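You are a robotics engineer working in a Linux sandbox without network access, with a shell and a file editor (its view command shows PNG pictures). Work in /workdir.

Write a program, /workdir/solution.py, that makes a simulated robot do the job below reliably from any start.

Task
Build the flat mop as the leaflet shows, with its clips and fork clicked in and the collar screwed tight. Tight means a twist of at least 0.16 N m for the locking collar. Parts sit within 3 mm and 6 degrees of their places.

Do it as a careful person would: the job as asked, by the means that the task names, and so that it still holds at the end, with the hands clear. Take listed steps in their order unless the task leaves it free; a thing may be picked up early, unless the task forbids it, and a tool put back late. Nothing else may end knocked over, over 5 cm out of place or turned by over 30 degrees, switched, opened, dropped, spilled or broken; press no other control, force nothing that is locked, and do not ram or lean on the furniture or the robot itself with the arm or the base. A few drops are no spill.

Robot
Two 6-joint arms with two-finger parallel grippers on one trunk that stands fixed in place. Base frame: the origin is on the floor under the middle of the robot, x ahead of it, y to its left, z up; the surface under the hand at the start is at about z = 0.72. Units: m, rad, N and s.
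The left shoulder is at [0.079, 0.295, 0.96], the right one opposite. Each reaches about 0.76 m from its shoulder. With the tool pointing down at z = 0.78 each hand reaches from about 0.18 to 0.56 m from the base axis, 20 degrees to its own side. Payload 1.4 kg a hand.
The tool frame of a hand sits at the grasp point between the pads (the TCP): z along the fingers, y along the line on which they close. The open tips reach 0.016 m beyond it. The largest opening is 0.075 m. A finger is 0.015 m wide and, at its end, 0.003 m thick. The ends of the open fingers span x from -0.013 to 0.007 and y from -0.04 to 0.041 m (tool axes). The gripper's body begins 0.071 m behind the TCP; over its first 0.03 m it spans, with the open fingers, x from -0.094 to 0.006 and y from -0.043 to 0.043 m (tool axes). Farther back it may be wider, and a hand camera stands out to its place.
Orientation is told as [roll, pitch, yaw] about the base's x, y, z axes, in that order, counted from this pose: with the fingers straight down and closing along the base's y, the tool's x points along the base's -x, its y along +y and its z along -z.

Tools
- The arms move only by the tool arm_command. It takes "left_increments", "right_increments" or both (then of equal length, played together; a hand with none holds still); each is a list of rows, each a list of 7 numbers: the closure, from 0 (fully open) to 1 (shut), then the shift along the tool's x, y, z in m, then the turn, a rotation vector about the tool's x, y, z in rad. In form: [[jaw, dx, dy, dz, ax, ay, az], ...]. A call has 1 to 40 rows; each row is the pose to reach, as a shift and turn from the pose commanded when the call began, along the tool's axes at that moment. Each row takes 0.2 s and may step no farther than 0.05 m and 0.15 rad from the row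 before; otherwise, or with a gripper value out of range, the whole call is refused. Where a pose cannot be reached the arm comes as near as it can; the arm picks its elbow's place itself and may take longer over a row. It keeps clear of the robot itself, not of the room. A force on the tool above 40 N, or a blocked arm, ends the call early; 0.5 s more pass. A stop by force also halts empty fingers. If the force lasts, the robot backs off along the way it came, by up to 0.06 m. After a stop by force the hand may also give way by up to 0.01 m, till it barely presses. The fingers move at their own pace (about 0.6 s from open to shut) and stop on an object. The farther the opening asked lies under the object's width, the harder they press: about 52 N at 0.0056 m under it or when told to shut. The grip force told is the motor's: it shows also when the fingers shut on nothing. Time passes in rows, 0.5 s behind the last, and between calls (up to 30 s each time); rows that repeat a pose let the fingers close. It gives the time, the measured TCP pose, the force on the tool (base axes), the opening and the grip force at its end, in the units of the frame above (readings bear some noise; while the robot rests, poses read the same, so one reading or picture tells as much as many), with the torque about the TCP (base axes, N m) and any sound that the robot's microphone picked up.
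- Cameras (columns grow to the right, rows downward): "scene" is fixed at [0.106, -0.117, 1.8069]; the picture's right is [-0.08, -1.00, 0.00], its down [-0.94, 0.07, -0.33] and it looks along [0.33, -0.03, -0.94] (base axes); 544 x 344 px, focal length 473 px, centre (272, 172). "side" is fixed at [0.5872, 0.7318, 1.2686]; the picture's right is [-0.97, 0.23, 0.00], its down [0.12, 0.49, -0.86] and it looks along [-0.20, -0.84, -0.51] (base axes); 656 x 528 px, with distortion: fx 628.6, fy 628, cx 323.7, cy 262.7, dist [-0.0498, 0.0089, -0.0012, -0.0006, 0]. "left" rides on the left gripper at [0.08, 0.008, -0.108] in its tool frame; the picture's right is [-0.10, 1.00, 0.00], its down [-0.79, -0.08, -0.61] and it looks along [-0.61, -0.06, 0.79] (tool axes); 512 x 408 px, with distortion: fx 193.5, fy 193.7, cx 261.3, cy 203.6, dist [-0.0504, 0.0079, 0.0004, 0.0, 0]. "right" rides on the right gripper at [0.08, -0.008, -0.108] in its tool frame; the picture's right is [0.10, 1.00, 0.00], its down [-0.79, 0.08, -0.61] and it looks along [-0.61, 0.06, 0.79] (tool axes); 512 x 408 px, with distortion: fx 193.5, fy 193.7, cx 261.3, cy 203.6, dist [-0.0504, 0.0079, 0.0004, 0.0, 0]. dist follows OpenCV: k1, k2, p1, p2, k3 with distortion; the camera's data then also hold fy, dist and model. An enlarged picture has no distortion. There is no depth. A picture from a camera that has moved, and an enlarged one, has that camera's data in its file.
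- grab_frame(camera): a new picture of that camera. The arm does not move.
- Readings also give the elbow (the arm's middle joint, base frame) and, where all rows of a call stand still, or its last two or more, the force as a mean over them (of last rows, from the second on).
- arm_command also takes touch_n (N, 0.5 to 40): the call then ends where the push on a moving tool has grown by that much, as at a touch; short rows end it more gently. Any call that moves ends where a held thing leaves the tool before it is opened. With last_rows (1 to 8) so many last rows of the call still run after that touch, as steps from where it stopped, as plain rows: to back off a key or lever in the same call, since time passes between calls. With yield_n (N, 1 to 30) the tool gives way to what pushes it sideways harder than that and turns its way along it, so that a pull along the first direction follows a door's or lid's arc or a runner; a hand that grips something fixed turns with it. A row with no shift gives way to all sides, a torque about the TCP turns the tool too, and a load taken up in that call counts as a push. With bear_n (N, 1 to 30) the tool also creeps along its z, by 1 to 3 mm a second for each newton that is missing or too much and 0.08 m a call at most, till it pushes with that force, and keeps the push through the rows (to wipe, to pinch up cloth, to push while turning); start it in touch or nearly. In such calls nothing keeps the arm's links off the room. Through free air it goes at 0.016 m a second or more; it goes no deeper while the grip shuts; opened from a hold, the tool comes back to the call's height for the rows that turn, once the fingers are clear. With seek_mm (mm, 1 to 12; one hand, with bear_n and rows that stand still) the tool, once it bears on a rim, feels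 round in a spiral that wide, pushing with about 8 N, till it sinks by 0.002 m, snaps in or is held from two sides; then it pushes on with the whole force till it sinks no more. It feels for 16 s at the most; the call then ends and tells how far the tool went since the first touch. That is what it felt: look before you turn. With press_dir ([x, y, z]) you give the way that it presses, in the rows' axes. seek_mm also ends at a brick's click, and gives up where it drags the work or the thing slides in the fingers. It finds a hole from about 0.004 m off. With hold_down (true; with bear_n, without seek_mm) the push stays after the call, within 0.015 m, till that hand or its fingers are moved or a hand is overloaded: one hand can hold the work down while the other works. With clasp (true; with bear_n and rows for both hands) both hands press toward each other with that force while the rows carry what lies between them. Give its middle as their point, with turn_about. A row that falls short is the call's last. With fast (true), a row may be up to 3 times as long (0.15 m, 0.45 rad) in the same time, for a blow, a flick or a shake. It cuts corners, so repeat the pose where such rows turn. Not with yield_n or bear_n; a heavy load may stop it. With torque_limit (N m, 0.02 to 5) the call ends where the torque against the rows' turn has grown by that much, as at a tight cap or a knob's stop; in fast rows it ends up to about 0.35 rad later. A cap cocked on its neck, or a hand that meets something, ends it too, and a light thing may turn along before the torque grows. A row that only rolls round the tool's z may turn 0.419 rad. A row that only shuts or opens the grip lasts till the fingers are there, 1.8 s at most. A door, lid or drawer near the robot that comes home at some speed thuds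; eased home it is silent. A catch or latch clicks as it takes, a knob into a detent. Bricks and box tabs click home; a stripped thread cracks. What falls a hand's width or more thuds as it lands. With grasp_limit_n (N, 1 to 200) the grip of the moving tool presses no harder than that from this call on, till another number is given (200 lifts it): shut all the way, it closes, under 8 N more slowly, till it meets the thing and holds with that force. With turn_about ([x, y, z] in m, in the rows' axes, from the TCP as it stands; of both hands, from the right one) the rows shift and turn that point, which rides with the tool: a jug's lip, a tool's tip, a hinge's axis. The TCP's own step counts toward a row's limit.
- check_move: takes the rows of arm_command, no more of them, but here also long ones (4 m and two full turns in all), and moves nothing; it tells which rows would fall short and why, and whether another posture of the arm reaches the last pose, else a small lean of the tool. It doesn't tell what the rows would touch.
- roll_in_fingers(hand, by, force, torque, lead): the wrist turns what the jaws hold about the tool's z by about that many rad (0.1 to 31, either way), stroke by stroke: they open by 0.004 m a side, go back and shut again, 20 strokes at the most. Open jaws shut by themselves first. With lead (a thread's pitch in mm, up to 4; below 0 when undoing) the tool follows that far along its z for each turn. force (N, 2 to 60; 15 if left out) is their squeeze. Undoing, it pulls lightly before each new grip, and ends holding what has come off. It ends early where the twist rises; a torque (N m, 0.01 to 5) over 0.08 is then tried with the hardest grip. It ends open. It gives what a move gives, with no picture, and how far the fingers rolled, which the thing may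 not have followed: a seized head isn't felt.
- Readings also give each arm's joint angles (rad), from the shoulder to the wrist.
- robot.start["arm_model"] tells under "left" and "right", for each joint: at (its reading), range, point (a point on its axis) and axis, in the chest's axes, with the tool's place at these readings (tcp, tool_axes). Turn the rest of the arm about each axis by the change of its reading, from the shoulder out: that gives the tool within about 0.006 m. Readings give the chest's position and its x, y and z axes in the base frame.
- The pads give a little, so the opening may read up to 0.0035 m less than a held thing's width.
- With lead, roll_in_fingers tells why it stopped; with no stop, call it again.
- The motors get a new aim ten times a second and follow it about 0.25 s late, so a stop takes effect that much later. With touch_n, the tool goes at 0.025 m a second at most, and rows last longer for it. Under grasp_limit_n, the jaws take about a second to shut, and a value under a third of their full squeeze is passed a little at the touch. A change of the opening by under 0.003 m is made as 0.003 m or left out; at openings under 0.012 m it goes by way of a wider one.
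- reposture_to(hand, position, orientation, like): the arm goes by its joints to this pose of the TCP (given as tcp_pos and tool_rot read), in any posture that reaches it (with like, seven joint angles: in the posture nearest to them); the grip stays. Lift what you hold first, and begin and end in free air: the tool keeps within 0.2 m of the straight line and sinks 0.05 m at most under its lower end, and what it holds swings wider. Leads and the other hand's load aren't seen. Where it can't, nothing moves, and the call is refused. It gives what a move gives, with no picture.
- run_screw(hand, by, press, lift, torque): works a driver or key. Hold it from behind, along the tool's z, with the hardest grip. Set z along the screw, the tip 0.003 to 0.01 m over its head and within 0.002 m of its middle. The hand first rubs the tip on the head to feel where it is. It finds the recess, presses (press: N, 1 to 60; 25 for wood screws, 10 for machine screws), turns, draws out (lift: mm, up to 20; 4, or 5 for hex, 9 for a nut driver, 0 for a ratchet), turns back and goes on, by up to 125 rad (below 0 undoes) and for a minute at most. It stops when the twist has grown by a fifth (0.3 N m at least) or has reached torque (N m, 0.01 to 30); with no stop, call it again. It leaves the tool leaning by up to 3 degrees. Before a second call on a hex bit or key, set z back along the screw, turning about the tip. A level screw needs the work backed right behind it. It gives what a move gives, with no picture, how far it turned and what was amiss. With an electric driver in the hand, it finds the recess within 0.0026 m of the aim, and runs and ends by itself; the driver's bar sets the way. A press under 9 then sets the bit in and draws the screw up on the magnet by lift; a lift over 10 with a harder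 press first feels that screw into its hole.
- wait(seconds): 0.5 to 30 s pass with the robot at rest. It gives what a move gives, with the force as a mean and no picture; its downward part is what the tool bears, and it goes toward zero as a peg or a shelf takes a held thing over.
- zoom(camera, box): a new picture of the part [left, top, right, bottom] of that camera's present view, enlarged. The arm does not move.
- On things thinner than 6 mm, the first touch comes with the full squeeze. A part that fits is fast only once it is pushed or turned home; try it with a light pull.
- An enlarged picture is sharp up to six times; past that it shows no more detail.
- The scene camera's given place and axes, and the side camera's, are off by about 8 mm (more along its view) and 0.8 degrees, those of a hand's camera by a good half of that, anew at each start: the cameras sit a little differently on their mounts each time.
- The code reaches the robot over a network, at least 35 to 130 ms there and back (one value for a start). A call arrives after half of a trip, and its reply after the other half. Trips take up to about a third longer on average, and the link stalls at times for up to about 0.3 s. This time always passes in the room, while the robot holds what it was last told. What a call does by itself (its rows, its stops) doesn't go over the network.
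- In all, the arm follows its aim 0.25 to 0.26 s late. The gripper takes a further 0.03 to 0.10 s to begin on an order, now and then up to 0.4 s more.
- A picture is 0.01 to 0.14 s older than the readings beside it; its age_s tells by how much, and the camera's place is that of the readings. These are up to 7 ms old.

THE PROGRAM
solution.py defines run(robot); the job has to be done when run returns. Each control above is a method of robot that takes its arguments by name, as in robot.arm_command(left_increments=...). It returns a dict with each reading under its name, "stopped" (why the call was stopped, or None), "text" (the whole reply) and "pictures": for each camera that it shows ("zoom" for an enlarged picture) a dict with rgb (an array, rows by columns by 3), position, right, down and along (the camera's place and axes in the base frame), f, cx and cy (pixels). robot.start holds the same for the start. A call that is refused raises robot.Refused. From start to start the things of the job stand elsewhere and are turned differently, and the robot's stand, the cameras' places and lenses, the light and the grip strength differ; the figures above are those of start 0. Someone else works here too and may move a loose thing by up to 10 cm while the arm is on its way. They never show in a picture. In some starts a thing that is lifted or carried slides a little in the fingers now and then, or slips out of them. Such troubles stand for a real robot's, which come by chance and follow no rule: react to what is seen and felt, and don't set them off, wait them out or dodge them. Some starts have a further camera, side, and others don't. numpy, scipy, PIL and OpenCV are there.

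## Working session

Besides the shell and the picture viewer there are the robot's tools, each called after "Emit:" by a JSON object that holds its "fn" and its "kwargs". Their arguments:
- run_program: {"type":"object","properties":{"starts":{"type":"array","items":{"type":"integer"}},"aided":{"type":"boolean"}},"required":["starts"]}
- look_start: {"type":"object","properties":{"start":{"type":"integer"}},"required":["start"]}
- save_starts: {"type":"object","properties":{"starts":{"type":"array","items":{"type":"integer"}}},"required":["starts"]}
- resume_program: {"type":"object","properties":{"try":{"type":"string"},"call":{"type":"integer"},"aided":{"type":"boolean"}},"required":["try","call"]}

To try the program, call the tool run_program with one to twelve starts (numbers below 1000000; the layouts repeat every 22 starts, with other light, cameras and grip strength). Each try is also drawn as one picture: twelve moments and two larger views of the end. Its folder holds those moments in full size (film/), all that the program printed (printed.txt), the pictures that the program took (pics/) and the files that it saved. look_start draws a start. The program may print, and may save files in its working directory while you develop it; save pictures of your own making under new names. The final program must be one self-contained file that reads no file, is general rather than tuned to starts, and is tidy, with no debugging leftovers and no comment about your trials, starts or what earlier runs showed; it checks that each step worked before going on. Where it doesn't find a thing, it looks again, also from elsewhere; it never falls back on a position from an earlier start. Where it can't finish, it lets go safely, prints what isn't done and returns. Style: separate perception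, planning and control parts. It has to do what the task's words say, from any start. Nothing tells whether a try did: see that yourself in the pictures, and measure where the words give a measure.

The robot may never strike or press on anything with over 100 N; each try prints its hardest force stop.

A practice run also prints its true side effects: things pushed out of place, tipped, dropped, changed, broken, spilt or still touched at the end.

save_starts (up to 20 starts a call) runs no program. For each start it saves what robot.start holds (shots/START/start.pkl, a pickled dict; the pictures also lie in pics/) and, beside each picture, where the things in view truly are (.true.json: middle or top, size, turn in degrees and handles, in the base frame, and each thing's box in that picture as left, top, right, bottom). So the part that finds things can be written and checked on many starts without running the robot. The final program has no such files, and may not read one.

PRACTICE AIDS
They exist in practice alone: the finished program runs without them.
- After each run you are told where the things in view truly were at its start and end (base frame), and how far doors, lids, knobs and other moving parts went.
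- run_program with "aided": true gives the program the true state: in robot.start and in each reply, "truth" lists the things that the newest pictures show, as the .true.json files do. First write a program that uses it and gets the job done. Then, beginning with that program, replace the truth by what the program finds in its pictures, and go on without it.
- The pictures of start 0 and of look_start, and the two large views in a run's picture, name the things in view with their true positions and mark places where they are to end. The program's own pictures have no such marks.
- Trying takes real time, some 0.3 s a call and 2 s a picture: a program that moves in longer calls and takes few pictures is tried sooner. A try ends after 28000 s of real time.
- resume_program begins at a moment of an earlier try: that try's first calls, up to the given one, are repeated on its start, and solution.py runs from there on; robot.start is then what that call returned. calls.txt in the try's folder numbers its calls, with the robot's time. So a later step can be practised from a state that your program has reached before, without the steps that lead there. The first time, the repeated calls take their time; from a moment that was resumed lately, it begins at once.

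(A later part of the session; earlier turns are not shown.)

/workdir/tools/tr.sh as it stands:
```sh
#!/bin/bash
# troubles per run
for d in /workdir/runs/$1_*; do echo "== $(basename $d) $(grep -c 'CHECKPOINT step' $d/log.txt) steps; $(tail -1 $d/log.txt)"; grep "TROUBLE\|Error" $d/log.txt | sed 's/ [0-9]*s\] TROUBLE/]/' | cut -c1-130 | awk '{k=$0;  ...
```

Emit:
{"fn": "run_program", "kwargs": {"starts": [22,23,24,25,26,27], "aided": true}}

```text
start 22: the program ran to its end; ended at 1459 s after 887 calls; force stops 0; side effects: none; picture: runs/033_start22/film.png
truly, at the start (base frame, m): mop plate middle [0.462, -0.093, 0.729], turned -89.0 degrees; handle socket middle [0.645, -0.103, 0.759], turned 95.0 degrees; pivot pin middle [0.448, 0.175, 0.728], turned 70.0 degrees; handle tube middle [0.508, -0.328, 0.834], turned -101.0 degrees; cloth clip middle [0.404, 0.083, 0.73], turned 164.0 degrees; cloth clip middle [0.634, -0.046, 0.73], turned 58.0 degrees; cloth clip middle [0.571, 0.072, 0.73], turned -161.0 degrees; cloth clip middle [0.392, 0.265, 0.73], turned -153.0 degrees; swivel fork middle [0.546, 0.167, 0.736], turned -36.0 degrees; locking collar middle [0.511, -0.432, 0.733], turned 143.0 degrees; handle stand middle [0.508, -0.328, 0.745], turned -101.0 degrees; brown card box lid flap middle [0.533, 0.325, 0.721], turned to 0.0 degrees (shut 90.0, open 0.0); brown card box right lid wing middle [0.432, 0.421, 0.721], turned to 0.0 degrees (shut 90.0, open 0.0); brown card box lid middle [0.533, 0.424, 0.721], turned to 0.0 degrees (shut 90.0, open 0.0); brown card box right back ear middle [0.422, 0.528, 0.721], turned to 0.0 degrees (shut 90.0, open 0.0); brown card box left lid wing middle [0.634, 0.421, 0.721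], turned to 0.0 degrees (shut 90.0, open 0.0)
truly, at the end (base frame, m): mop plate middle [0.459, -0.088, 0.729], turned -89.0 degrees; handle socket middle [0.459, -0.088, 0.783], turned 89.0 degrees; pivot pin middle [0.46, -0.1, 0.762], turned -88.0 degrees; handle tube middle [0.46, -0.088, 0.888], turned -68.0 degrees; cloth clip middle [0.434, 0.006, 0.739], turned -148.0 degrees; cloth clip middle [0.438, -0.184, 0.739], turned 179.0 degrees; cloth clip middle [0.48, 0.007, 0.739], turned 141.0 degrees; cloth clip middle [0.484, -0.183, 0.739], turned 120.0 degrees; swivel fork middle [0.459, -0.088, 0.751], turned 92.0 degrees; locking collar middle [0.459, -0.088, 0.817], turned -5.0 degrees; brown card box right lid wing middle [0.432, 0.421, 0.721], turned to 0.0 degrees (shut 90.0, open 0.0); handle stand middle [0.507, -0.327, 0.745], turned -101.0 degrees; brown card box right back ear middle [0.422, 0.528, 0.721], turned to 0.0 degrees (shut 90.0, open 0.0); brown card box lid flap middle [0.533, 0.325, 0.721], turned to 0.0 degrees (shut 90.0, open 0.0); brown card box lid middle [0.533, 0.424, 0.721], turned to 0.0 degrees (shut 90.0, open 0.0); brown card box right side middle [0.422, 0.637, 0.721], turned to 0.0 degrees (shut 90.0, open 0.0)
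truly, parts that move: brown card box lid flap turns from 90 (shut) to 0 (open) degrees: 0 at the start, 0 to 0 on the way, 0 at the end; brown card box right lid wing turns from 90 (shut) to 0 (open) degrees: 0 at the start, 0 to 0 on the way, 0 at the end; brown card box lid turns from 90 (shut) to 0 (open) degrees: 0 at the start, 0 to 0 on the way, 0 at the end; brown card box right back ear turns from 90 (shut) to 0 (open) degrees: 0 at the start, 0 to 0 on the way, 0 at the end; brown card box left lid wing turns from 90 (shut) to 0 (open) degrees: 0 at the start, 0 to 0 on the way, 0 at the end; brown card box right side turns from 90 (shut) to 0 (open) degrees: 0 at the start, 0 to 0 on the way, 0 at the end; brown card box back wall turns from 90 (shut) to 0 (open) degrees: -0 at the start, -0 to -0 on the way, -0 at the end

start 23: the program ran to its end; ended at 1779 s after 1020 calls; force stops 1, the hardest at 40 N; side effects: none; picture: runs/033_start23/film.png
truly, at the start (base frame, m): mop plate middle [0.397, 0.024, 0.729], turned 4.0 degrees; handle socket middle [0.461, -0.096, 0.759], turned -173.0 degrees; pivot pin middle [0.461, -0.404, 0.728], turned -160.0 degrees; handle tube middle [0.426, -0.32, 0.834], turned -110.0 degrees; cloth clip middle [0.517, -0.094, 0.73], turned -105.0 degrees; cloth clip middle [0.4, 0.238, 0.73], turned 35.0 degrees; cloth clip middle [0.58, -0.03, 0.73], turned 121.0 degrees; cloth clip middle [0.587, -0.136, 0.73], turned 141.0 degrees; swivel fork middle [0.578, 0.166, 0.736], turned 140.0 degrees; locking collar middle [0.562, -0.285, 0.733], turned -62.0 degrees; handle stand middle [0.426, -0.32, 0.745], turned -110.0 degrees; brown card box lid flap middle [0.533, 0.325, 0.721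], turned to 0.0 degrees (shut 90.0, open 0.0); brown card box right lid wing middle [0.432, 0.421, 0.721], turned to 0.0 degrees (shut 90.0, open 0.0)
truly, at the end (base frame, m): mop plate middle [0.397, 0.022, 0.729], turned 3.0 degrees; handle socket middle [0.397, 0.022, 0.783], turned -180.0 degrees; pivot pin middle [0.408, 0.023, 0.762], turned 3.0 degrees; handle tube middle [0.397, 0.022, 0.888], turned -69.0 degrees; cloth clip middle [0.493, 0.004, 0.739], turned -43.0 degrees; cloth clip middle [0.303, -0.006, 0.739], turned -132.0 degrees; cloth clip middle [0.301, 0.04, 0.739], turned 158.0 degrees; cloth clip middle [0.49, 0.051, 0.739], turned 79.0 degrees; swivel fork middle [0.397, 0.022, 0.751], turned 3.0 degrees; locking collar middle [0.397, 0.022, 0.817], turned -132.0 degrees; handle stand middle [0.425, -0.321, 0.745], turned -110.0 degrees; brown card box right lid wing middle [0.432, 0.421, 0.721], turned to 0.0 degrees (shut 90.0, open 0.0); brown card box right back ear middle [0.422, 0.528, 0.721], turned to 0.0 degrees (shut 90.0, open 0.0); brown card box lid flap middle [0.533, 0.325, 0.721], turned to 0.0 degrees (shut 90.0, open 0.0); brown card box lid middle [0.533, 0.424, 0.721], turned to 0.0 degrees (shut 90.0, open 0.0); brown card box right side middle [0.422, 0.637, 0.721], turned to 0.0 degrees (shut 90.0, open 0.0)
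truly, parts that move: brown card box lid flap turns from 90 (shut) to 0 (open) degrees: 0 at the start, 0 to 0 on the way, 0 at the end; brown card box right lid wing turns from 90 (shut) to 0 (open) degrees: 0 at the start, 0 to 0 on the way, 0 at the end; brown card box right back ear turns from 90 (shut) to 0 (open) degrees: 0 at the start, 0 to 0 on the way, 0 at the end; brown card box lid turns from 90 (shut) to 0 (open) degrees: 0 at the start, 0 to 0 on the way, 0 at the end; brown card box right side turns from 90 (shut) to 0 (open) degrees: 0 at the start, 0 to 0 on the way, 0 at the end; brown card box left lid wing turns from 90 (shut) to 0 (open) degrees: 0 at the start, 0 to 0 on the way, 0 at the end; brown card box back wall turns from 90 (shut) to 0 (open) degrees: -0 at the start, -0 to -0 on the way, -0 at the end

start 24: the program ran to its end; ended at 1608 s after 992 calls; force stops 0; side effects: none; picture: runs/033_start24/film.png
truly, at the start (base frame, m): mop plate middle [0.344, -0.077, 0.729], turned 164.0 degrees; handle socket middle [0.305, -0.205, 0.759], turned -100.0 degrees; pivot pin middle [0.41, 0.112, 0.728], turned -94.0 degrees; handle tube middle [0.563, -0.331, 0.834], turned -55.0 degrees; cloth clip middle [0.443, 0.187, 0.73], turned 107.0 degrees; cloth clip middle [0.54, -0.062, 0.73], turned -99.0 degrees; cloth clip middle [0.506, 0.059, 0.73], turned -36.0 degrees; cloth clip middle [0.643, 0.147, 0.73], turned -79.0 degrees; swivel fork middle [0.727, 0.165, 0.736], turned 65.0 degrees; locking collar middle [0.342, -0.33, 0.733], turned -22.0 degrees; brown card box lid flap middle [0.533, 0.325, 0.721], turned to 0.0 degrees (shut 90.0, open 0.0); brown card box right lid wing middle [0.432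, 0.421, 0.721], turned to 0.0 degrees (shut 90.0, open 0.0); brown card box lid middle [0.533, 0.424, 0.721], turned to 0.0 degrees (shut 90.0, open 0.0); handle stand middle [0.563, -0.331, 0.745], turned -55.0 degrees; brown card box right back ear middle [0.422, 0.528, 0.721], turned to 0.0 degrees (shut 90.0, open 0.0); brown card box left lid wing middle [0.634, 0.421, 0.721], turned to 0.0 degrees (shut 90.0, open 0.0)
truly, at the end (base frame, m): mop plate middle [0.342, -0.076, 0.729], turned 163.0 degrees; handle socket middle [0.342, -0.076, 0.783], turned -20.0 degrees; pivot pin middle [0.354, -0.079, 0.762], turned -17.0 degrees; handle tube middle [0.342, -0.075, 0.888], turned -23.0 degrees; cloth clip middle [0.244, -0.07, 0.739], turned 39.0 degrees; cloth clip middle [0.439, -0.081, 0.739], turned 43.0 degrees; cloth clip middle [0.258, -0.026, 0.739], turned -76.0 degrees; cloth clip middle [0.426, -0.125, 0.739], turned 41.0 degrees; swivel fork middle [0.342, -0.076, 0.751], turned -17.0 degrees; locking collar middle [0.342, -0.076, 0.817], turned 8.0 degrees; brown card box right lid wing middle [0.432, 0.421, 0.721], turned to 0.0 degrees (shut 90.0, open 0.0); brown card box right back ear middle [0.422, 0.528, 0.721], turned to 0.0 degrees (shut 90.0, open 0.0); brown card box lid flap middle [0.533, 0.325, 0.721], turned to 0.0 degrees (shut 90.0, open 0.0); brown card box lid middle [0.533, 0.424, 0.721], turned to 0.0 degrees (shut 90.0, open 0.0); handle stand middle [0.563, -0.331, 0.745], turned -55.0 degrees; brown card box right side middle [0.422, 0.637, 0.721], turned to 0.0 degrees (shut 90.0, open 0.0)
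truly, parts that move: brown card box lid flap turns from 90 (shut) to 0 (open) degrees: 0 at the start, 0 to 0 on the way, 0 at the end; brown card box right lid wing turns from 90 (shut) to 0 (open) degrees: 0 at the start, 0 to 0 on the way, 0 at the end; brown card box lid turns from 90 (shut) to 0 (open) degrees: 0 at the start, 0 to 0 on the way, 0 at the end; brown card box right back ear turns from 90 (shut) to 0 (open) degrees: 0 at the start, 0 to 0 on the way, 0 at the end; brown card box left lid wing turns from 90 (shut) to 0 (open) degrees: 0 at the start, 0 to 0 on the way, 0 at the end; brown card box back wall turns from 90 (shut) to 0 (open) degrees: -0 at the start, -0 to -0 on the way, -0 at the end; brown card box left back ear turns from 90 (shut) to 0 (open) degrees: 0 at the start, 0 to 0 on the way, 0 at the end; brown card box right side turns from 90 (shut) to 0 (open) degrees: 0 at the start, 0 to 0 on the way, 0 at the end

start 25: the program ran to its end; ended at 1321 s after 815 calls; force stops 0; side effects: none; picture: runs/033_start25/film.png
truly, at the start (base frame, m): mop plate middle [0.403, -0.062, 0.729], turned 23.0 degrees; handle socket middle [0.653, -0.113, 0.759], turned -150.0 degrees; pivot pin middle [0.33, -0.218, 0.728], turned 58.0 degrees; handle tube middle [0.451, -0.297, 0.834], turned -61.0 degrees; cloth clip middle [0.364, 0.097, 0.73], turned 165.0 degrees; cloth clip middle [0.349, 0.241, 0.73], turned -179.0 degrees; cloth clip middle [0.501, 0.12, 0.73], turned 24.0 degrees; cloth clip middle [0.586, 0.044, 0.73], turned -141.0 degrees; swivel fork middle [0.517, 0.207, 0.736], turned -153.0 degrees; locking collar middle [0.637, -0.04, 0.733], turned -137.0 degrees; brown card box lid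 flap middle [0.533, 0.375, 0.721], turned to 0.0 degrees (shut 90.0, open 0.0); handle stand middle [0.451, -0.297, 0.745], turned -61.0 degrees; brown card box right lid wing middle [0.432, 0.471, 0.721], turned to 0.0 degrees (shut 90.0, open 0.0); brown card box lid middle [0.533, 0.474, 0.721], turned to 0.0 degrees (shut 90.0, open 0.0); brown card box left lid wing middle [0.634, 0.471, 0.721], turned to 0.0 degrees (shut 90.0, open 0.0); brown card box right back ear middle [0.422, 0.578, 0.721], turned to 0.0 degrees (shut 90.0, open 0.0)
truly, at the end (base frame, m): mop plate middle [0.402, -0.064, 0.729], turned 22.0 degrees; handle socket middle [0.402, -0.064, 0.783], turned -161.0 degrees; pivot pin middle [0.413, -0.059, 0.762], turned 22.0 degrees; handle tube middle [0.402, -0.064, 0.888], turned -3.0 degrees; cloth clip middle [0.323, -0.121, 0.739], turned 11.0 degrees; cloth clip middle [0.499, -0.049, 0.739], turned -53.0 degrees; cloth clip middle [0.306, -0.079, 0.739], turned 15.0 degrees; cloth clip middle [0.481, -0.006, 0.739], turned -91.0 degrees; swivel fork middle [0.402, -0.064, 0.751], turned -158.0 degrees; locking collar middle [0.402, -0.064, 0.817], turned 162.0 degrees; handle stand middle [0.451, -0.297, 0.745], turned -61.0 degrees; brown card box right lid wing middle [0.432, 0.471, 0.721], turned to 0.0 degrees (shut 90.0, open 0.0); brown card box right back ear middle [0.422, 0.578, 0.721], turned to 0.0 degrees (shut 90.0, open 0.0); brown card box lid flap middle [0.533, 0.375, 0.721], turned to 0.0 degrees (shut 90.0, open 0.0); brown card box lid middle [0.533, 0.474, 0.721], turned to 0.0 degrees (shut 90.0, open 0.0)
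truly, parts that move: brown card box lid flap turns from 90 (shut) to 0 (open) degrees: 0 at the start, 0 to 0 on the way, 0 at the end; brown card box right lid wing turns from 90 (shut) to 0 (open) degrees: 0 at the start, 0 to 0 on the way, 0 at the end; brown card box lid turns from 90 (shut) to 0 (open) degrees: 0 at the start, 0 to 0 on the way, 0 at the end; brown card box left lid wing turns from 90 (shut) to 0 (open) degrees: 0 at the start, 0 to 0 on the way, 0 at the end; brown card box right back ear turns from 90 (shut) to 0 (open) degrees: 0 at the start, 0 to 0 on the way, 0 at the end; brown card box back wall turns from 90 (shut) to 0 (open) degrees: -0 at the start, -0 to -0 on the way, -0 at the end

start 26: the program ran to its end; ended at 3020 s after 1999 calls; force stops 0; side effects: none; picture: runs/033_start26/film.png
truly, at the start (base frame, m): mop plate middle [0.327, -0.039, 0.729], turned 84.0 degrees; handle socket middle [0.417, -0.226, 0.759], turned -175.0 degrees; pivot pin middle [0.534, -0.099, 0.728], turned -76.0 degrees; handle tube middle [0.57, -0.392, 0.834], turned -75.0 degrees; cloth clip middle [0.567, -0.214, 0.73], turned -41.0 degrees; cloth clip middle [0.364, 0.199, 0.73], turned 118.0 degrees; cloth clip middle [0.68, 0.001, 0.73], turned -25.0 degrees; cloth clip middle [0.599, -0.056, 0.73], turned 176.0 degrees; swivel fork middle [0.487, -0.194, 0.736], turned 62.0 degrees; locking collar middle [0.575, -0.298, 0.733], turned -55.0 degrees; handle stand middle [0.57, -0.392, 0.745], turned -75.0 degrees; brown card box lid flap middle [0.533, 0.275, 0.721], turned to 0.0 degrees (shut 90.0, open 0.0); brown card box right lid wing middle [0.432, 0.371, 0.721], turned to 0.0 degrees (shut 90.0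, open 0.0); leaflet middle [0.735, -0.418, 0.853], turned -88.0 degrees
truly, at the end (base frame, m): mop plate middle [0.328, -0.038, 0.729], turned 84.0 degrees; handle socket middle [0.329, -0.039, 0.783], turned 174.0 degrees; pivot pin middle [0.447, -0.076, 0.728], turned -60.0 degrees; handle tube middle [0.57, -0.392, 0.834], turned -75.0 degrees; cloth clip middle [0.295, -0.13, 0.739], turned 150.0 degrees; cloth clip middle [0.361, 0.054, 0.739], turned 42.0 degrees; cloth clip middle [0.341, -0.135, 0.739], turned 69.0 degrees; cloth clip middle [0.315, 0.059, 0.739], turned -129.0 degrees; swivel fork middle [0.328, -0.038, 0.751], turned 84.0 degrees; locking collar middle [0.575, -0.298, 0.733], turned -55.0 degrees; brown card box right lid wing middle [0.432, 0.371, 0.721], turned to 0.0 degrees (shut 90.0, open 0.0); brown card box right back ear middle [0.422, 0.478, 0.721], turned to 0.0 degrees (shut 90.0, open 0.0); brown card box right side middle [0.422, 0.587, 0.721], turned to 0.0 degrees (shut 90.0, open 0.0); brown card box lid middle [0.533, 0.374, 0.721], turned to 0.0 degrees (shut 90.0, open 0.0); brown card box lid flap middle [0.533, 0.275, 0.721], turned to 0.0 degrees (shut 90.0, open 0.0); handle stand middle [0.57, -0.392, 0.745], turned -75.0 degrees
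truly, parts that move: brown card box lid flap turns from 90 (shut) to 0 (open) degrees: 0 at the start, 0 to 0 on the way, 0 at the end; brown card box right lid wing turns from 90 (shut) to 0 (open) degrees: 0 at the start, 0 to 0 on the way, 0 at the end; brown card box right back ear turns from 90 (shut) to 0 (open) degrees: 0 at the start, 0 to 0 on the way, 0 at the end; brown card box lid turns from 90 (shut) to 0 (open) degrees: 0 at the start, 0 to 0 on the way, 0 at the end; brown card box right side turns from 90 (shut) to 0 (open) degrees: 0 at the start, 0 to 0 on the way, 0 at the end; brown card box back wall turns from 90 (shut) to 0 (open) degrees: -0 at the start, -0 to -0 on the way, -0 at the end; brown card box left lid wing turns from 90 (shut) to 0 (open) degrees: 0 at the start, 0 to 0 on the way, 0 at the end

start 27: the program ran to its end; ended at 1739 s after 1052 calls; force stops 0; side effects: none; picture: runs/033_start27/film.png
truly, at the start (base frame, m): mop plate middle [0.41, -0.107, 0.729], turned -168.0 degrees; handle socket middle [0.645, -0.304, 0.759], turned -56.0 degrees; pivot pin middle [0.614, -0.088, 0.728], turned -143.0 degrees; handle tube middle [0.481, -0.281, 0.834], turned -56.0 degrees; cloth clip middle [0.5, 0.135, 0.73], turned -147.0 degrees; cloth clip middle [0.541, 0.057, 0.73], turned 12.0 degrees; cloth clip middle [0.621, 0.058, 0.73], turned -107.0 degrees; cloth clip middle [0.575, 0.198, 0.73], turned -5.0 degrees; swivel fork middle [0.367, 0.061, 0.736], turned 71.0 degrees; locking collar middle [0.305, -0.238, 0.733], turned -25.0 degrees; brown card box right back ear middle [0.422, 0.578, 0.721], turned to 0.0 degrees (shut 90.0, open 0.0); brown card box right lid wing middle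 [0.432, 0.471, 0.721], turned to 0.0 degrees (shut 90.0, open 0.0); handle stand middle [0.481, -0.281, 0.745], turned -56.0 degrees; brown card box right side middle [0.422, 0.687, 0.721], turned to 0.0 degrees (shut 90.0, open 0.0); brown card box lid middle [0.533, 0.474, 0.721], turned to 0.0 degrees (shut 90.0, open 0.0); brown card box back wall middle [0.533, 0.578, 0.721], turned to -0.0 degrees (shut 90.0, open 0.0)
truly, at the end (base frame, m): mop plate middle [0.416, -0.108, 0.729], turned -169.0 degrees; handle socket middle [0.416, -0.108, 0.784], turned 6.0 degrees; pivot pin middle [0.404, -0.11, 0.763], turned -171.0 degrees; handle tube middle [0.416, -0.108, 0.889], turned -36.0 degrees; cloth clip middle [0.504, -0.067, 0.739], turned -75.0 degrees; cloth clip middle [0.513, -0.112, 0.739], turned -54.0 degrees; cloth clip middle [0.327, -0.149, 0.739], turned -173.0 degrees; cloth clip middle [0.318, -0.104, 0.739], turned 159.0 degrees; swivel fork middle [0.416, -0.108, 0.752], turned 10.0 degrees; locking collar middle [0.416, -0.108, 0.818], turned -109.0 degrees; handle stand middle [0.481, -0.28, 0.745], turned -56.0 degrees; brown card box right lid wing middle [0.432, 0.471, 0.721], turned to 0.0 degrees (shut 90.0, open 0.0); brown card box right back ear middle [0.422, 0.578, 0.721], turned to 0.0 degrees (shut 90.0, open 0.0); brown card box lid flap middle [0.533, 0.375, 0.721], turned to 0.0 degrees (shut 90.0, open 0.0)
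truly, parts that move: brown card box right back ear turns from 90 (shut) to 0 (open) degrees: 0 at the start, 0 to 0 on the way, 0 at the end; brown card box right lid wing turns from 90 (shut) to 0 (open) degrees: 0 at the start, 0 to 0 on the way, 0 at the end; brown card box right side turns from 90 (shut) to 0 (open) degrees: 0 at the start, 0 to 0 on the way, 0 at the end; brown card box lid turns from 90 (shut) to 0 (open) degrees: 0 at the start, 0 to 0 on the way, 0 at the end; brown card box back wall turns from 90 (shut) to 0 (open) degrees: -0 at the start, -0 to -0 on the way, -0 at the end; brown card box lid flap turns from 90 (shut) to 0 (open) degrees: 0 at the start, 0 to 0 on the way, 0 at the end; brown card box left lid wing turns from 90 (shut) to 0 (open) degrees: 0 at the start, 0 to 0 on the way, 0 at the end
```

```bash
cd /workdir; tools/tr.sh 033 6; cat > tools/pl.sh <<'F'
#!/bin/bash
# grasp and hops per step
for d in /workdir/runs/$1_*; do awk -v d=$(basename $d) '/CHECKPOINT step/{s=$5} /\] plan /{p=$4} /CHECKPOINT holding/{printf "%s%s:%s", (n++?" ":d" "), s, p} / hop /{printf "h"} / nudged /{printf "n"} / pushed /{printf "P"} /TROUBLE/{printf "T"} END{print ""}' $d/log.txt | cut -c1-200; done
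F
chmod +x tools/pl.sh; tools/pl.sh 033; grep -h "thing.*socket\|SEATED socket\|found socket" runs/033_start26/log.txt | cut -c1-170 | head -12
```

```text
== 033_start22 9 steps; [887 61s] END

== 033_start23 11 steps; [1020 154s] END
[130] the clip is not where it was
[380] the left arm stopped in row 1 (left hand): the force on the tool passed its limit at 40 N (the readings are from after the s
[417] the socket is not where it was
== 033_start24 11 steps; [992 112s] END
[193] the clip has slid too far in the fingers
[302] the socket is not where it was
== 033_start25 9 steps; [815 63s] END

== 033_start26 16 steps; [1999 209s] END
[510] the pin does not go in + + + + + + + + +
== 033_start27 10 steps; [1052 75s] END

033_start22 0:l0 1:l22n 2:r0 3:r0 4:l53n 5:r41 6:r0 7:r-22 8:r-48
033_start23 0:l0 1:r-26nT 2:l0nhPPP 3:r14nhnhn 4:l48TT 5:r0 6:l7 7:r-23nhnhnnh 8:r-48
033_start24 0:r-14nP 1:l-3nhnh 2:l0 3:l36T 3:r0 4:l49T 5:r0 6:r0hh 7:r-22 8:r-48n
033_start25 0:l30n 1:l0 2:l0 3:l-18P 4:r0 5:r44 6:r11hh 7:r-22 8:r-49
033_start26 0:r33nhn 1:r-7nhnhP 2:l0nhnh 3:r0nhnh 4:l0 5:r0 6:r-3hhhhhhT 6:r-4hhhhhhT 6:r0hhhhhhT 6:r0hhhhhhT 6:r0hhhhhhT 6:r0hhhhhhT 6:r0hhhhhhT 6:r0hhhhhhT 6:r0hhhhhhT 6:r0hhhhhhT
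033_start27 0:l33 1:r0 2:l26PPP 3:l33n 4:l52P 5:r33 6:r26PPP 6:l-11h 7:r-22 8:r-48nn
[54 8s]   found socket 0.759 [ 0.41 -0.22  0.76] err [-4.7  1.7  0.1] true [0.417, -0.226, 0.759] yaw -175.0 tilt 0
[341 32s]   thing 0.98 0.79 n168 socket err [-5.4  0.2 -1.5] true [0.417, -0.226, 0.759] yaw -175.0 tilt 0 yaw 95.2
[365 34s] SEATED socket [-0.18 -0.29 -0.92  0.17  0.04 -1.52] 0.938 err [-7.3  0.7 -0. ] true [0.327, -0.039, 0.783] yaw 174.0 tilt 0
[529 53s] SEATED socket [ 1.85 -2.33  0.48 -0.98 -1.61  1.08] 0.895 err [-9.7  1.   0.1] true [0.328, -0.039, 0.783] yaw 174.0 tilt 0
[686 71s] SEATED socket [-1.68 -0.5   0.53 -0.12  0.5   2.37] 0.818 err [-8.7  3.6 -0.3] true [0.328, -0.039, 0.783] yaw 174.0 tilt 0
[863 89s] SEATED socket [-0.02 -0.83 -1.44 -0.45 -0.31  0.1 ] 0.772 err [-7.7  1.   0.2] true [0.328, -0.039, 0.783] yaw 174.0 tilt 0
[1025 106s] SEATED socket [-0.32 -0.21 -1.33  0.22  0.12 -0.04] 0.873 err [-9.6  2.1 -0.6] true [0.328, -0.039, 0.783] yaw 174.0 tilt 0
[1202 124s] SEATED socket [-0.32 -0.4  -1.49  0.23  0.21 -0.06] 0.799 err [-8.7  0.5  0.2] true [0.328, -0.039, 0.783] yaw 174.0 tilt 0
[1362 142s] SEATED socket [-0.49 -1.08 -1.51 -0.76  0.58  0.99] 0.762 err [-9.   1.3  0. ] true [0.328, -0.039, 0.783] yaw 174.0 tilt 0
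[1524 160s] SEATED socket [-0.32 -0.23  0.4   0.63  0.17  0.42] 0.811 err [-8.   1.7 -1. ] true [0.328, -0.039, 0.783] yaw 174.0 tilt 0
[1676 178s] SEATED socket [ 0.93 -0.75  0.38  0.21 -1.52 -0.58] 0.822 err [-9.2  2.5 -0.4] true [0.328, -0.039, 0.783] yaw 174.0 tilt 0
[1844 196s] SEATED socket [ 1.61 -0.01  0.92  0.05 -0.85 -2.2 ] 0.883 err [-9.8  1.4 -0.8] true [0.329, -0.039, 0.783] yaw 174.0 tilt 0
```

```bash
cd /workdir; cat src/e_search.py; grep "\] *t \|heard" runs/033_start27/log.txt | tail -14 | cut -c1-170
```

```text
# =============================================================================
# Perception: searching the table
# =============================================================================

SURE, GOOD, LIKELY, FAINT = 0.65, 0.45, 0.4, 0.25
CELL = 3 * MM
GRID = np.stack(np.meshgrid(np.arange(0.17, 0.88, CELL), np.arange(-0.9, 0.6, CELL), indexing="ij"), axis=-1)
BLOBS = {LEAFLET: (0.04, 0.035), STAND: (0.035, 0.025), CLIP: (0.014, 0.01),
         FORK: (0.018, 0.015), SOCKET: (0.04, 0.013), PIN: (0.008, 0.008), TUBE: (0.011, 0.009),
         COLLAR: (0.015, 0.014)}


@dataclass(eq=False)
class Thing:
    """A thing with its pose, how well the pictures bore that out, and the shift that frees it of where it is."""
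    kind: Kind
    pose: np.ndarray
    score: float = 1.0
    out: np.ndarray = field(default_factory=lambda: 0.03 * Z)

    @property
    def middle(self):
        return apply(self.pose, self.kind.middle)

    @property
    def hull(self):
        return self.kind.hull.moved(self.pose)

    @property
    def solids(self):
        return [solid.moved(self.pose) for solid in self.kind.shape.solids]


def from_above(view, image, height):
    """An image of the view laid out on the table's grid at a height, and the cells that the view shows."""
    points = np.dstack([GRID, np.full(GRID.shape[:2], TABLE_Z + height)])
    uv = view.project(points)
    shown = view.shows(uv) & ((points - view.eye) @ view.camera[:3, 2] > 0.03)
    return sample(image, uv) * shown, shown


def blobs(kind, view, known, most):
    """Places where the view shows a patch of the part's colour and about its size, each after its clearness."""
    found, blockers = [], view.blockers + [solid for thing in known for solid in thing.solids]
    height, size = BLOBS[kind]
    for floor in (0, STAND_HEIGHT):
        like, shown = from_above(view, view.likeness[kind.colour], floor + height)
        inner, outer, seen = (cv2.GaussianBlur(image, (0, 0), share * size / CELL)
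                              for image, share in ((like, 0.5), (like, 1.6), (shown.astype(np.float32), 1.6)))
        response = (inner - outer / np.maximum(seen, 0.3)) * shown
        peaks = (response > 0.12) & (response == cv2.dilate(response, np.ones((2 * int(1.5 * size / CELL) + 1,) * 2)))
        places = np.c_[GRID[peaks], np.full(peaks.sum(), TABLE_Z + floor + height)]
        free = ~hidden(blockers, view.eye, places, 6 * MM) & (np.abs(floor_at(known, places) - floor) < STAND_HEIGHT / 2)
        found += zip(response[peaks][free], places[free])
    return sorted(found, key=lambda blob: -blob[0])[:most]


def teal_patches(view):
    """The middles of the largest patches of the plate's colour."""
    like = cv2.GaussianBlur(from_above(view, view.likeness[TEAL], PLATE_TOP)[0], (0, 0), 2)
    outlines = cv2.findContours((like > 0.4).astype(np.uint8), cv2.RETR_EXTERNAL, cv2.CHAIN_APPROX_SIMPLE)[0]
    middles = [cv2.minAreaRect(outline)[0] for outline in sorted(outlines, key=cv2.contourArea, reverse=True)[:3]]
    return [np.r_[GRID[int(row), int(column)], TABLE_Z + PLATE_TOP] for column, row in middles]


def floor_at(things, places):
    """The height over the table of what a part lies on at places (..., 3)."""
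    floor = np.zeros(np.shape(places)[:-1])
    for hull in (thing.hull for thing in things if thing.kind in (PLATE, STAND)):
        over = hull.distance(places * (1, 1, 0) + (hull.high[2] - MM) * Z) < 0
        floor = np.maximum(floor, over * (hull.high[2] - TABLE_Z))
    return floor


def grounded(kind, T, view, floor):
    """The pose moved along the line of sight till the thing lies on a floor that far over the table."""
    ray = apply(T, kind.middle) - view.eye
    drop = TABLE_Z + floor - apply(T, kind.hull.corners)[:, 2].min()
    return shift(ray * drop / min(ray[2], -0.3 * np.linalg.norm(ray))) @ T


def search(kind, views, known, most, rests=1, doubt=3.0, found=(), mistaken=()):
    """The things of a kind that the views show apart from the known ones, with those found before; clearest first.

    A find counts less where one has proved mistaken before.
    """
    found, blockers = list(found), [solid for thing in known for solid in thing.solids]
    places = [(*blob, view) for view in views for blob in blobs(kind, view, known, most + 2)]
    for _, place, view in sorted(places, key=lambda item: -item[0])[:3 * most + 6]:
        sure = [thing for thing in found if thing.score > SURE]
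        if len(sure) >= most:
            break
        if any(np.linalg.norm((thing.middle - place)[:2]) < 0.035 for thing in sure):
            continue
        radius = 0.01 + 0.45 * BLOBS[kind][1] + kind.radius / 4
        floor = floor_at(known, place)
        poses = [shift(floor * Z) @ T for T in rest_poses(kind, place, rests)]
        fit = find_near(kind, poses, view, radius, doubt, blockers)
        new = Thing(kind, grounded(kind, fit.pose, view, floor), fit.score * standing_out(kind, fit.pose, view))
        new.score *= 0.6 ** sum(old.kind is kind and np.linalg.norm(old.middle - new.middle) < 0.02 for old in mistaken)
        same = [thing for thing in found if np.linalg.norm((thing.middle - new.middle)[:2]) < max(0.027, kind.radius)]
        if all(new.score > thing.score for thing in same):
            found = [thing for thing in found if thing not in same] + [new]
    return sorted(found, key=lambda thing: -thing.score)


def find_leaflet(views, plate):
    """The leaflet, which leans behind the parts and faces the robot; or None."""
    found = []
    for view in views:
        for _, place in blobs(LEAFLET, view, [], 7):
            if np.linalg.norm(place - plate[:3, 3]) > 0.15:
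                fit = find_near(LEAFLET, [T for T in rest_poses(LEAFLET, place) if T[0, 0] > 0.8], view, 0.09, 10)
                found.append(Thing(LEAFLET, grounded(LEAFLET, fit.pose, view, 0), fit.score))
    return max((thing for thing in found if thing.score > LIKELY), key=lambda thing: thing.score, default=None)


def find_tube(views, stand, known, may_lie):
    """The tube: in its stand, unless it may have been dropped and is seen lying."""
    lying = search(TUBE, views, known, 1) if may_lie else []
    upright = Thing(TUBE, stand.pose @ shift(STAND_FLOOR * Z), SURE, (STAND_HEIGHT + 0.01) * Z)
    return [max(lying + [upright], key=lambda thing: thing.score)]


def standing_out(kind, T, view):
    """How much of the shape's outline has another colour beside it."""
    edges = visible_edges(kind.shape, T, view)
    ours = edges.outline & (edges.colour == kind.colour)
    if not ours.any():
        return 0.0
    beside = edges.points + 2 * (edges.outside - edges.points)
    return 1 - 0.6 * view.like(edges.colour[ours], view.project(apply(T, beside[ours]))).mean()


def bare_table(views):
    """The cells in which some view shows nothing but the table."""
    bare = np.zeros(GRID.shape[:2], bool)
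    for view in views:
        red, blue, light = view.tints
        plain = (np.abs(blue - red) < 0.11) & (np.abs(red) < 0.07) & (light > -1.2)
        bare |= from_above(view, plain.astype(np.float32), 0)[0] > 0.5
    return cv2.medianBlur(bare.astype(np.uint8), 5) > 0


def right_edge(bare):
    """The y at which the table ends on the right, where a wall may stand."""
    share = bare[(GRID[:, 0, 0] > 0.25) & (GRID[:, 0, 0] < 0.58)].mean(axis=0)
    solid = np.convolve(share > 0.45, np.ones(15), "full")[14:] == 15
    return GRID[0, solid.argmax(), 1]


def hole_darkness(T, view):
    """How much darker the view is in the socket's cross hole than around it; middling if it shows none."""
    eye = apply(inv(T), view.eye)
    centre = np.array([np.sign(eye[0]) * 11.8 * MM, 0, SOCKET_HOLE])
    if abs(unit(eye - centre)[0]) < 0.3:
        return 0.15
    inside, around = (np.median(sample(view.tints[2], view.project(apply(T, centre + ring(r, 0, 12) @ ALONG_X.T))))
                      for r in mm(1.3, 5.5))
    return float(around - inside)
[1019 73s]   t 14.0 0.101 tw 0.014 F [-0.   0.4 -4.7] off [-0.08  2.04 -2.71] co -66.0 so 7.0 fo 10.0 pl -169.0 0.818
[1020 73s]   t 15.0 0.111 tw 0.022 F [ 2.2 -1.6 -6.3] off [-0.38  1.68 -2.72] co -72.0 so 7.0 fo 10.0 pl -169.0 0.818
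[1021 73s]   t 16.0 0.104 tw 0.014 F [ 2.1 -0.8 -5.4] off [ 0.04  1.95 -2.87] co -78.0 so 7.0 fo 10.0 pl -169.0 0.818
[1022 73s]   t 17.0 0.100 tw 0.005 F [ 1.8 -1.  -4. ] off [-0.32  1.41 -2.81] co -84.0 so 7.0 fo 10.0 pl -169.0 0.818
[1023 73s]   t 18.0 0.113 tw 0.020 F [ 1.  -1.  -3.7] off [ 0.04  1.83 -2.64] co -90.0 so 6.0 fo 10.0 pl -169.0 0.818
[1024 73s]   t 19.0 0.216 tw 0.124 F [ 3.8 -1.7 -5.1] off [ 0.23  1.38 -2.88] co -96.0 so 6.0 fo 10.0 pl -169.0 0.818
[1025 73s]   t 19.3 0.239 tw 0.149 F [ 2.2 -1.5 -5.5] off [ 0.6   1.65 -2.91] co -98.0 so 6.0 fo 10.0 pl -169.0 0.818
[1026 73s]   t 19.7 0.253 tw 0.164 F [ 2.5 -1.4 -5.7] off [ 0.82  1.77 -2.91] co -100.0 so 6.0 fo 10.0 pl -169.0 0.818
[1027 73s]   t 20.0 0.265 tw 0.177 F [ 1.9 -0.8 -4.3] off [ 0.88  2.18 -2.85] co -102.0 so 6.0 fo 10.0 pl -169.0 0.818
[1038 73s]   t 0.3 0.216 tw 0.132 F [-0.   2.2 -3.8] off [-1.86  0.24 -1.73] co -103.0 so 6.0 fo 10.0 pl -169.0 0.818
[1039 73s]   t 0.7 0.251 tw 0.166 F [-0.1  2.5 -3.8] off [-2.37  0.23 -1.92] co -105.0 so 6.0 fo 10.0 pl -169.0 0.818
[1040 73s]   t 1.0 0.311 tw 0.225 F [ 0.6  2.6 -2.6] off [-2.12  0.87 -1.78] co -106.0 so 6.0 fo 10.0 pl -169.0 0.818
[1041 73s]   t 1.3 0.356 tw 0.269 F [-1.3  2.2 -4.2] off [-2.15  0.75 -1.78] co -108.0 so 6.0 fo 10.0 pl -169.0 0.818
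[1042 73s]   t 1.7 0.295 tw 0.206 F [ 0.7  1.2 -3.1] off [-1.9   0.89 -2.01] co -110.0 so 6.0 fo 10.0 pl -169.0 0.818
```

```bash
cd /workdir; awk '/CHECKPOINT step 2/{f=1} /CHECKPOINT step 5/{f=0} f' runs/033_start27/log.txt | grep -v "settle\|slid?\|pick miss\|cmd .*| $\|CHECK\|fused\|  plate\|  load" | sed 's/ [0-9]*s\]/]/; s/  */ /g' | cut -c1-165
```

```text
[131] plan l26,l26 cost 1.842 at [0.51 0.14 0.75] spare 63
[138] thing 0.94 0.97 n81 clip err [ 2.1 -0.3 1.1] true [0.5, 0.135, 0.73] yaw -147.0 tilt 0 yaw -3.9
[147] plan l26 cost 1.629 at [ 0.5 -0.06 0.76] spare 39
[151] line 0 [0.51 1.8 9.41] [0.4 0.21 0. ]
[155] line 1 [-0.41 0.14 0.13] [ 0. -0.35 0. ]
[156] IN clip entered 7.857 of 12.000 [ 0.2 -0.8 -2.9]
[156] LACK 1.143 [ 0.2 -0.8 -2.9]
[157] PRESS 9 [499.93 -64.24 745.28] [-0.9 0.6 -9.2] []
[158] PRESS 14 [499.09 -62.34 742.77] [ 5.8 -4.1 -14.3] []
[159] PRESS 18 [497.88 -62.29 741.75] [ 1.5 -0.9 -17.7] []
[161] cmd left 1 {} F [-0.5 1.7 0.2] T [ 0.01 -0.02 0.02] w 44.3 | heard: snap
[164] SEATED clip [ 0.08 -0.13 0.57 -0.04 -0.23 0. ] 0.448 err [ 2.9 -0.3 0.1] true [0.498, -0.065, 0.739] yaw -74.0 tilt 0
[174] pushed [-0.92 -0.69 1.4 ] [ 3.3 0.6 -2.8]
[175] PRESS 8 [499.21 -66.95 751.24] [ 0.6 0.3 -8.1] []
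[176] PRESS 16 [498.09 -67.52 749.52] [ 0.3 0.6 -16.2] []
[177] PRESS 22 [497.05 -67.87 748.11] [ 3.3 1.5 -21.8] []
[178] PRESS 28 [495.02 -70.39 744.58] [ 3.7 -0. -27. ] []
[179] cmd right 6 {} F [ 0.7 -0.2 2.1] T [ 0.09 -0.06 0.03] w 0.0 | stopped in row 5 (right hand): the arm was blocked (hand on something outside); the commanded pos
[183] SEATED clip [-0.02 0.33 0.37 0.2 0.09 0.01] 0.683 err [1.8 0.9 0.1] true [0.498, -0.065, 0.739] yaw -74.0 tilt 0
[189] pushed [-0.47 -1.23 1.42] [-0.3 -0.5 -3.4]
[190] PRESS 8 [499.77 -69.08 750.42] [ 2.3 -0.3 -9.7] []
[191] PRESS 16 [498.97 -70.17 748.7 ] [ 1.9 1.3 -17.4] []
[192] PRESS 22 [497.21 -71.35 745.98] [ 0.2 -0.3 -23.6] []
[193] PRESS 28 [494.75 -72.73 740.75] [ -0.9 -1. -28.4] []
[194] cmd right 6 {} F [1.5 0.8 0. ] T [ 0.05 -0.08 0.03] w 0.0 | stopped in row 4 (right hand): the arm was blocked (hand on something outside); the commanded pose 
[198] SEATED clip [-0.06 0.37 0.27 0.19 0.07 0. ] 0.694 err [ 2.1 0.8 -0.2] true [0.498, -0.065, 0.739] yaw -74.0 tilt 0
[204] pushed [-0.41 -0.58 1.47] [-1.9 -0.5 -3.6]
[205] PRESS 8 [500.12 -68.33 750.26] [ 0.8 -0.1 -10.6] []
[206] PRESS 16 [499.53 -69.64 748.53] [ 1.2 0.8 -18.2] []
[207] PRESS 22 [497.21 -70.1 745.91] [ -1.7 -0.2 -24.8] []
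[208] PRESS 28 [494.65 -72.33 740.37] [ 0.5 -0.7 -29.2] []
[209] cmd right 6 {} F [1.3 1.7 0.8] T [ 0.05 -0.05 0.03] w 0.0 | stopped in row 3 (right hand): the arm was blocked (hand on something outside); the commanded pose 
[213] SEATED clip [-0.05 0.41 0.27 0.18 0.1 0.01] 0.697 err [ 2. 0.7 -0.5] true [0.498, -0.065, 0.739] yaw -74.0 tilt 0
[213] plan l33,l33 cost 2.698 at [0.54 0.05 0.75] spare 68
[220] thing 0.93 0.97 n86 clip err [2.5 2. 0.9] true [0.541, 0.057, 0.73] yaw 12.0 tilt 0 yaw 3.9
[229] plan l33 cost 1.987 at [ 0.5 -0.1 0.76] spare 36
[234] line 0 [0.12 6.68 7.82] [-0.03 0.33 0. ]
[238] line 1 [-0.9 0.1 -0.7] [ 0.03 -0.26 0. ]
[245] line 2 [ 0.15 -0.12 0.32] [-0.12 0.18 -0. ]
[246] IN clip entered 1.292 of 12.000 [ 4.3 -4.9 -4. ]
[247] nudged 8.106 [ 1.7 -1.2 -2.6]
[247] LACK 0.894 [ 1.7 -1.2 -2.6]
[248] PRESS 9 [ 508.41 -105.25 746.29] [ 0.3 0.9 -9.3] []
[249] PRESS 14 [ 507.83 -104.32 744.32] [ 1.4 0.3 -13.5] []
[250] cmd left 6 {} F [-1.2 0.2 -1.4] T [-0.09 -0.15 0.03] w 26.3 | heard: snap / stopped in row 6 (left hand): the arm was blocked; the commanded pose is now the me
[255] SEATED clip [ 0.1 0.01 0.4 -0.08 0.15 0.07] 0.642 err [2.8 1.2 0.3] true [0.509, -0.109, 0.739] yaw -52.0 tilt 0
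[255] plan l1,l0,l-37,l52 cost 5.700 at [0.38 0.06 0.75] spare 99
[261] thing 0.99 0.85 n142 fork err [ 2.4 0.3 -1.3] true [0.367, 0.061, 0.736] yaw 71.0 tilt 90 yaw 70.1
[269] plan l0,l-37,l52 cost 5.700 at [0.42 0.1 0.75] spare 124
[275] down [-0.64 0.05 -1.64] [-0.2 -0.6 -1.4]
[279] thing 0.94 0.74 n140 fork err [ 1.4 1. -0.6] true [0.422, 0.107, 0.736] yaw -30.0 tilt 90 yaw -30.1
[279] plan l-38,l52 cost 3.223 at [0.42 0.1 0.74] spare 88
[285] thing 0.82 0.54 n156 fork err [ 1.8 4.2 -0.4] true [0.422, 0.107, 0.736] yaw -30.0 tilt 90 yaw -30.2
[294] plan l52 cost 2.725 at [ 0.41 -0.1 0.76] spare 148
[299] line 0 [-0.36 9.98 0.54] [-2.76 -1.67 0.12]
[307] line 1 [ 0.81 -0.95 -0.31] [ 0.62 0.37 -0.03]
[313] line 2 [ 0.27 -0.68 -0.54] [ 0.27 -0.12 -0.06]
[314] IN fork entered 7.414 of 12.000 [ 0.7 -1.5 -3.2]
[314] LACK 1.586 [ 0.7 -1.5 -3.2]
[315] PRESS 9 [ 411.08 -106.37 752.25] [-1.2 0.3 -9.3] []
[316] cmd left 7 {} F [-0.2 -1.1 -1. ] T [-0.03 0.02 -0.05] w 42.8 | stopped in row 7 (left hand): the arm was blocked; the commanded pose is now the measured one
[321] SEATED fork [ 0.14 -1.27 1.35 -0.56 -0.06 1.02] 0.873 err [ 3.3 1.1 -0.6] true [0.412, -0.111, 0.752] yaw 13.0 tilt 0
[331] pushed [ 0.23 -0.14 1.46] [ 0.9 -1.1 -4.3]
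[332] PRESS 8 [ 412.46 -110.98 773.71] [ 0.3 -1.3 -11. ] []
[333] cmd right 6 {} F [ 0.4 1.4 16.6] T [-0.01 0.23 -0.05] w 31.0 | heard: snap
[333] PRESS 16 [ 411.71 -109.93 771.77] [ -0.4 -1.4 -16.6] ['snap']
[337] SEATED fork [ 0.04 -0.12 -0.98 -1.5 -0.64 1.4 ] 0.685 err [0.6 0.7 0.3] true [0.412, -0.111, 0.751] yaw 13.0 tilt 0
```

```bash
cd /workdir; awk '/CHECKPOINT step 0/{f=1} /CHECKPOINT step 2/{f=0} f' runs/033_start26/log.txt | grep -v "slid?\|pick miss\|cmd .*| $\|CHECK" | sed 's/ [0-9]*s\]/]/; s/  */ /g' | cut -c1-150 | head -90
```

```text
[54] plan r33,r33 cost 2.697 at [ 0.59 -0.06 0.75] spare 35
[57] settle [-0.78 1.85 2.53]
[58] thing 0.91 0.95 n87 clip err [-5.2 0.9 1.9] true [0.599, -0.056, 0.73] yaw 176.0 tilt 0 yaw 9.2
[59] settle [ 0.25 -0.59 1.67]
[60] settle [-0.2 0.83 0.29]
[66] load 0.50 0.70 n83 [-0.21 0.27 0.18 -0.32 -0.01 0.21] err [-6.2 2.9 2.6] true [0.598, -0.059, 0.75] yaw 178.0 tilt 4
[66] plan r33 cost 2.101 at [0.31 0.05 0.76] spare 179
[68] settle [-1.17 1.66 2.34]
[69] load 0.49 0.83 n83 [-0.2 0.23 0.25 -0.3 0.08 0.2 ] err [-6.2 1.3 1.8] true [0.314, 0.06, 0.758] yaw -129.0 tilt 3
[70] plate 0.99 0.97 n175 err [-7. 3.7 -0.3] true [0.327, -0.039, 0.729] yaw 84.0 tilt 0 yaw 83.9
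[70] fused [ 0.05 -0.1 0.39] [-0.29 0. 0.08] of [ 0.53 -0.54 0.34]
[70] line 0 [-0.02 -0.73 7.58] [0.76 0.2 0. ]
[71] settle [ 1.25 -0.01 0.87]
[72] settle [ 0.02 -0.15 0.3 ]
[73] load 0.48 0.86 n82 [-0.15 0.39 0.25 -0.25 -0.03 0.16] err [-6.6 0.4 1.3] true [0.314, 0.06, 0.751] yaw -129.0 tilt 3
[74] plate 0.99 0.96 n152 err [-6.3 2.5 -0.3] true [0.327, -0.039, 0.729] yaw 84.0 tilt 0 yaw 84.1
[74] fused [0.01 0.01 0.22] [-0.25 -0.04 0.04] of [ 0.26 -0.02 0.26]
[74] line 1 [0.22 0.13 0.41] [-0.25 0.22 0. ]
[75] IN clip entered 0.409 of 12.000 [ 2.9 3.5 -9.7]
[76] nudged 4.794 [-0.1 -0.6 -0.8]
[78] hop [1.4 0. ]
[79] settle [0.48 0.9 0.25]
[80] settle [ 0.03 -1.66 -0.79]
[81] settle [-0.95 -0.34 -0.74]
[82] settle [0.66 1.2 0.95]
[83] settle [ 0.26 0.6 -0.11]
[84] IN clip entered 6.987 of 12.000 [ 1.8 1.5 -4.2]
[85] nudged 7.260 [-0.7 -0.8 -4. ]
[85] LACK 1.740 [-0.7 -0.8 -4. ]
[86] PRESS 9 [306.83 57.37 747.56] [-0.1 -0.3 -9.1] []
[87] cmd right 6 {} F [-2. -1.2 15.1] T [ 0.19 -0.1 -0.05] w 26.4 | heard: snap
[87] PRESS 14 [306.45 56.13 745.65] [ 2. 1.2 -15.1] ['snap']
[91] plate 0.88 0.98 n210 err [-6.3 2.6 -0. ] true [0.327, -0.039, 0.729] yaw 84.0 tilt 0 yaw 84.2
[91] fused [-0.07 0.03 0.04] [-0.13 -0.28 0. ] of [-0.06 0.02 -0.02]
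[92] SEATED clip [ 0.2 0.19 0.55 0.17 -0.19 -0.05] 0.498 err [-5.4 2.4 -0. ] true [0.313, 0.058, 0.739] yaw -129.0 tilt 0
[92] plan r-7,r-7 cost 0.641 at [ 0.56 -0.21 0.75] spare 38
[96] settle [ 1.47 -2.05 2.15]
[97] thing 0.89 0.97 n69 clip err [-7.1 1.9 -0. ] true [0.567, -0.214, 0.73] yaw -41.0 tilt 0 yaw -5.1
[98] settle [-0.93 0.42 0.14]
[99] settle [ 0.77 -0.6 1.96]
[105] load 0.97 0.95 n64 [ 0.06 0.07 -2.16 -0.03 0.03 -0. ] err [-7.6 0.9 -0.9] true [0.566, -0.213, 0.754] yaw -41.0 tilt 1
[105] plan r-7 cost 0.786 at [ 0.29 -0.13 0.76] spare 184
[108] settle [0.64 0.97 2.06]
[109] load 0.59 0.94 n64 [-0.63 0.09 -0.81 -0.02 0.03 -0. ] err [-6.1 1.8 -2.9] true [0.295, -0.129, 0.761] yaw 150.0 tilt 0
[110] plate 0.97 0.96 n118 err [-7. 0.7 -1.2] true [0.327, -0.039, 0.729] yaw 84.0 tilt 0 yaw 84.1
[110] fused [-0.04 0.01 0.26] [ 0.19 -0.32 -0.02] of [0.19 0.69 0.96]
[110] line 0 [ 3.31 -1.12 7.38] [-0.09 0.31 -0. ]
[111] settle [-0.72 -1.01 -0.32]
[112] settle [0.56 1.02 0.58]
[113] settle [-0.05 0.24 -0.61]
[114] load 0.59 0.94 n64 [-0.59 0.13 -0.9 -0.02 0.01 -0. ] err [-5.8 2.9 -3.6] true [0.293, -0.133, 0.754] yaw 150.0 tilt 0
[115] plate 0.97 0.98 n115 err [-7.3 0.7 -1.2] true [0.327, -0.039, 0.729] yaw 84.0 tilt 0 yaw 84.1
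[115] fused [-0.04 -0.01 0.48] [ 0.31 -0.07 0.01] of [0.27 0.4 1.02]
[115] line 1 [ 0.25 -0.13 -0.5 ] [-0.03 -0.03 0. ]
[116] IN clip entered 3.766 of 12.000 [ 1.3 0.5 -5.7]
[117] nudged 4.450 [ 0.3 0.4 -2. ]
[119] hop [1.4 0. ]
[120] settle [-0.06 -0.57 -1. ]
[121] settle [-0.07 -0.16 0.2 ]
[122] IN clip entered 3.053 of 12.000 [ 0.8 0.7 -8. ]
[123] nudged 2.767 [-2.1 -1.8 -3.9]
[125] hop [-1.4 0. ]
[126] settle [-0.46 0.01 -0.34]
[127] IN clip entered 10.188 of 12.000 [-0.1 -0.7 -2.1]
[127] LACK -1.188 [-0.1 -0.7 -2.1]
[128] PRESS 9 [ 286.95 -128.19 743.96] [ 2.7 1.5 -8.9] []
[129] PRESS 14 [ 286.64 -127.99 743.65] [ 0.6 0.7 -13.6] []
[130] PRESS 18 [ 286.43 -127.79 743.45] [ 0.4 1.6 -17.9] []
[134] plate 0.80 0.98 n166 err [-9.1 1.9 -0.7] true [0.327, -0.039, 0.729] yaw 84.0 tilt 0 yaw 84.2
[134] fused [-0.08 0.03 0.3 ] [ 0.48 -1.39 -0.04] of [ 0.08 -0.05 0.59]
[135] SEATED clip [ 0.2 -0.52 1.74 0.09 -0.53 0. ] 0.490 err [-8.5 1.9 -1.5] true [0.294, -0.131, 0.74] yaw 150.0 tilt 0
[138] settle [0.2 0.25 0.96]
[139] plate 0.82 0.98 n277 err [-7.2 1.5 -0.2] true [0.327, -0.039, 0.729] yaw 84.0 tilt 0 yaw 84.0
[139] fused [-0.02 -0.03 0.02] [-0.02 -0.09 0.01] of [-0.8 0.18 0.22]
[140] settle [-0.06 -0.32 -0.36]
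[141] pushed [1.2 0.41 2.04] [ 1.3 2.3 -7. ]
[142] PRESS 8 [ 288.66 -130.06 751.6 ] [ 1. 1.9 -8.1] []
[143] PRESS 16 [ 288.66 -130.92 750.77] [ 1.1 0.6 -16.8] []
[144] cmd right 5 {} F [-0.8 -0.3 22. ] T [ 0.06 -0.06 0.02] w 0.0 | heard: snap
[144] PRESS 22 [ 288.15 -131.67 749.85] [ 0.8 0.3 -22. ] ['snap']
[147] plate 0.88 0.99 n270 err [-7.8 2. -0.1] true [0.327, -0.039, 0.729] yaw 84.0 tilt 0 yaw 84.2
[147] fused [-0.01 -0.01 0.01] [-0. -0.05 0. ] of [-0.03 -0.03 0.03]
[148] SEATED clip [ 0.17 0.03 0.4 0.28 -0.23 0. ] 0.487 err [-7.2 1.8 -0.4] true [0.294, -0.131, 0.739] yaw 150.0 tilt 0
```

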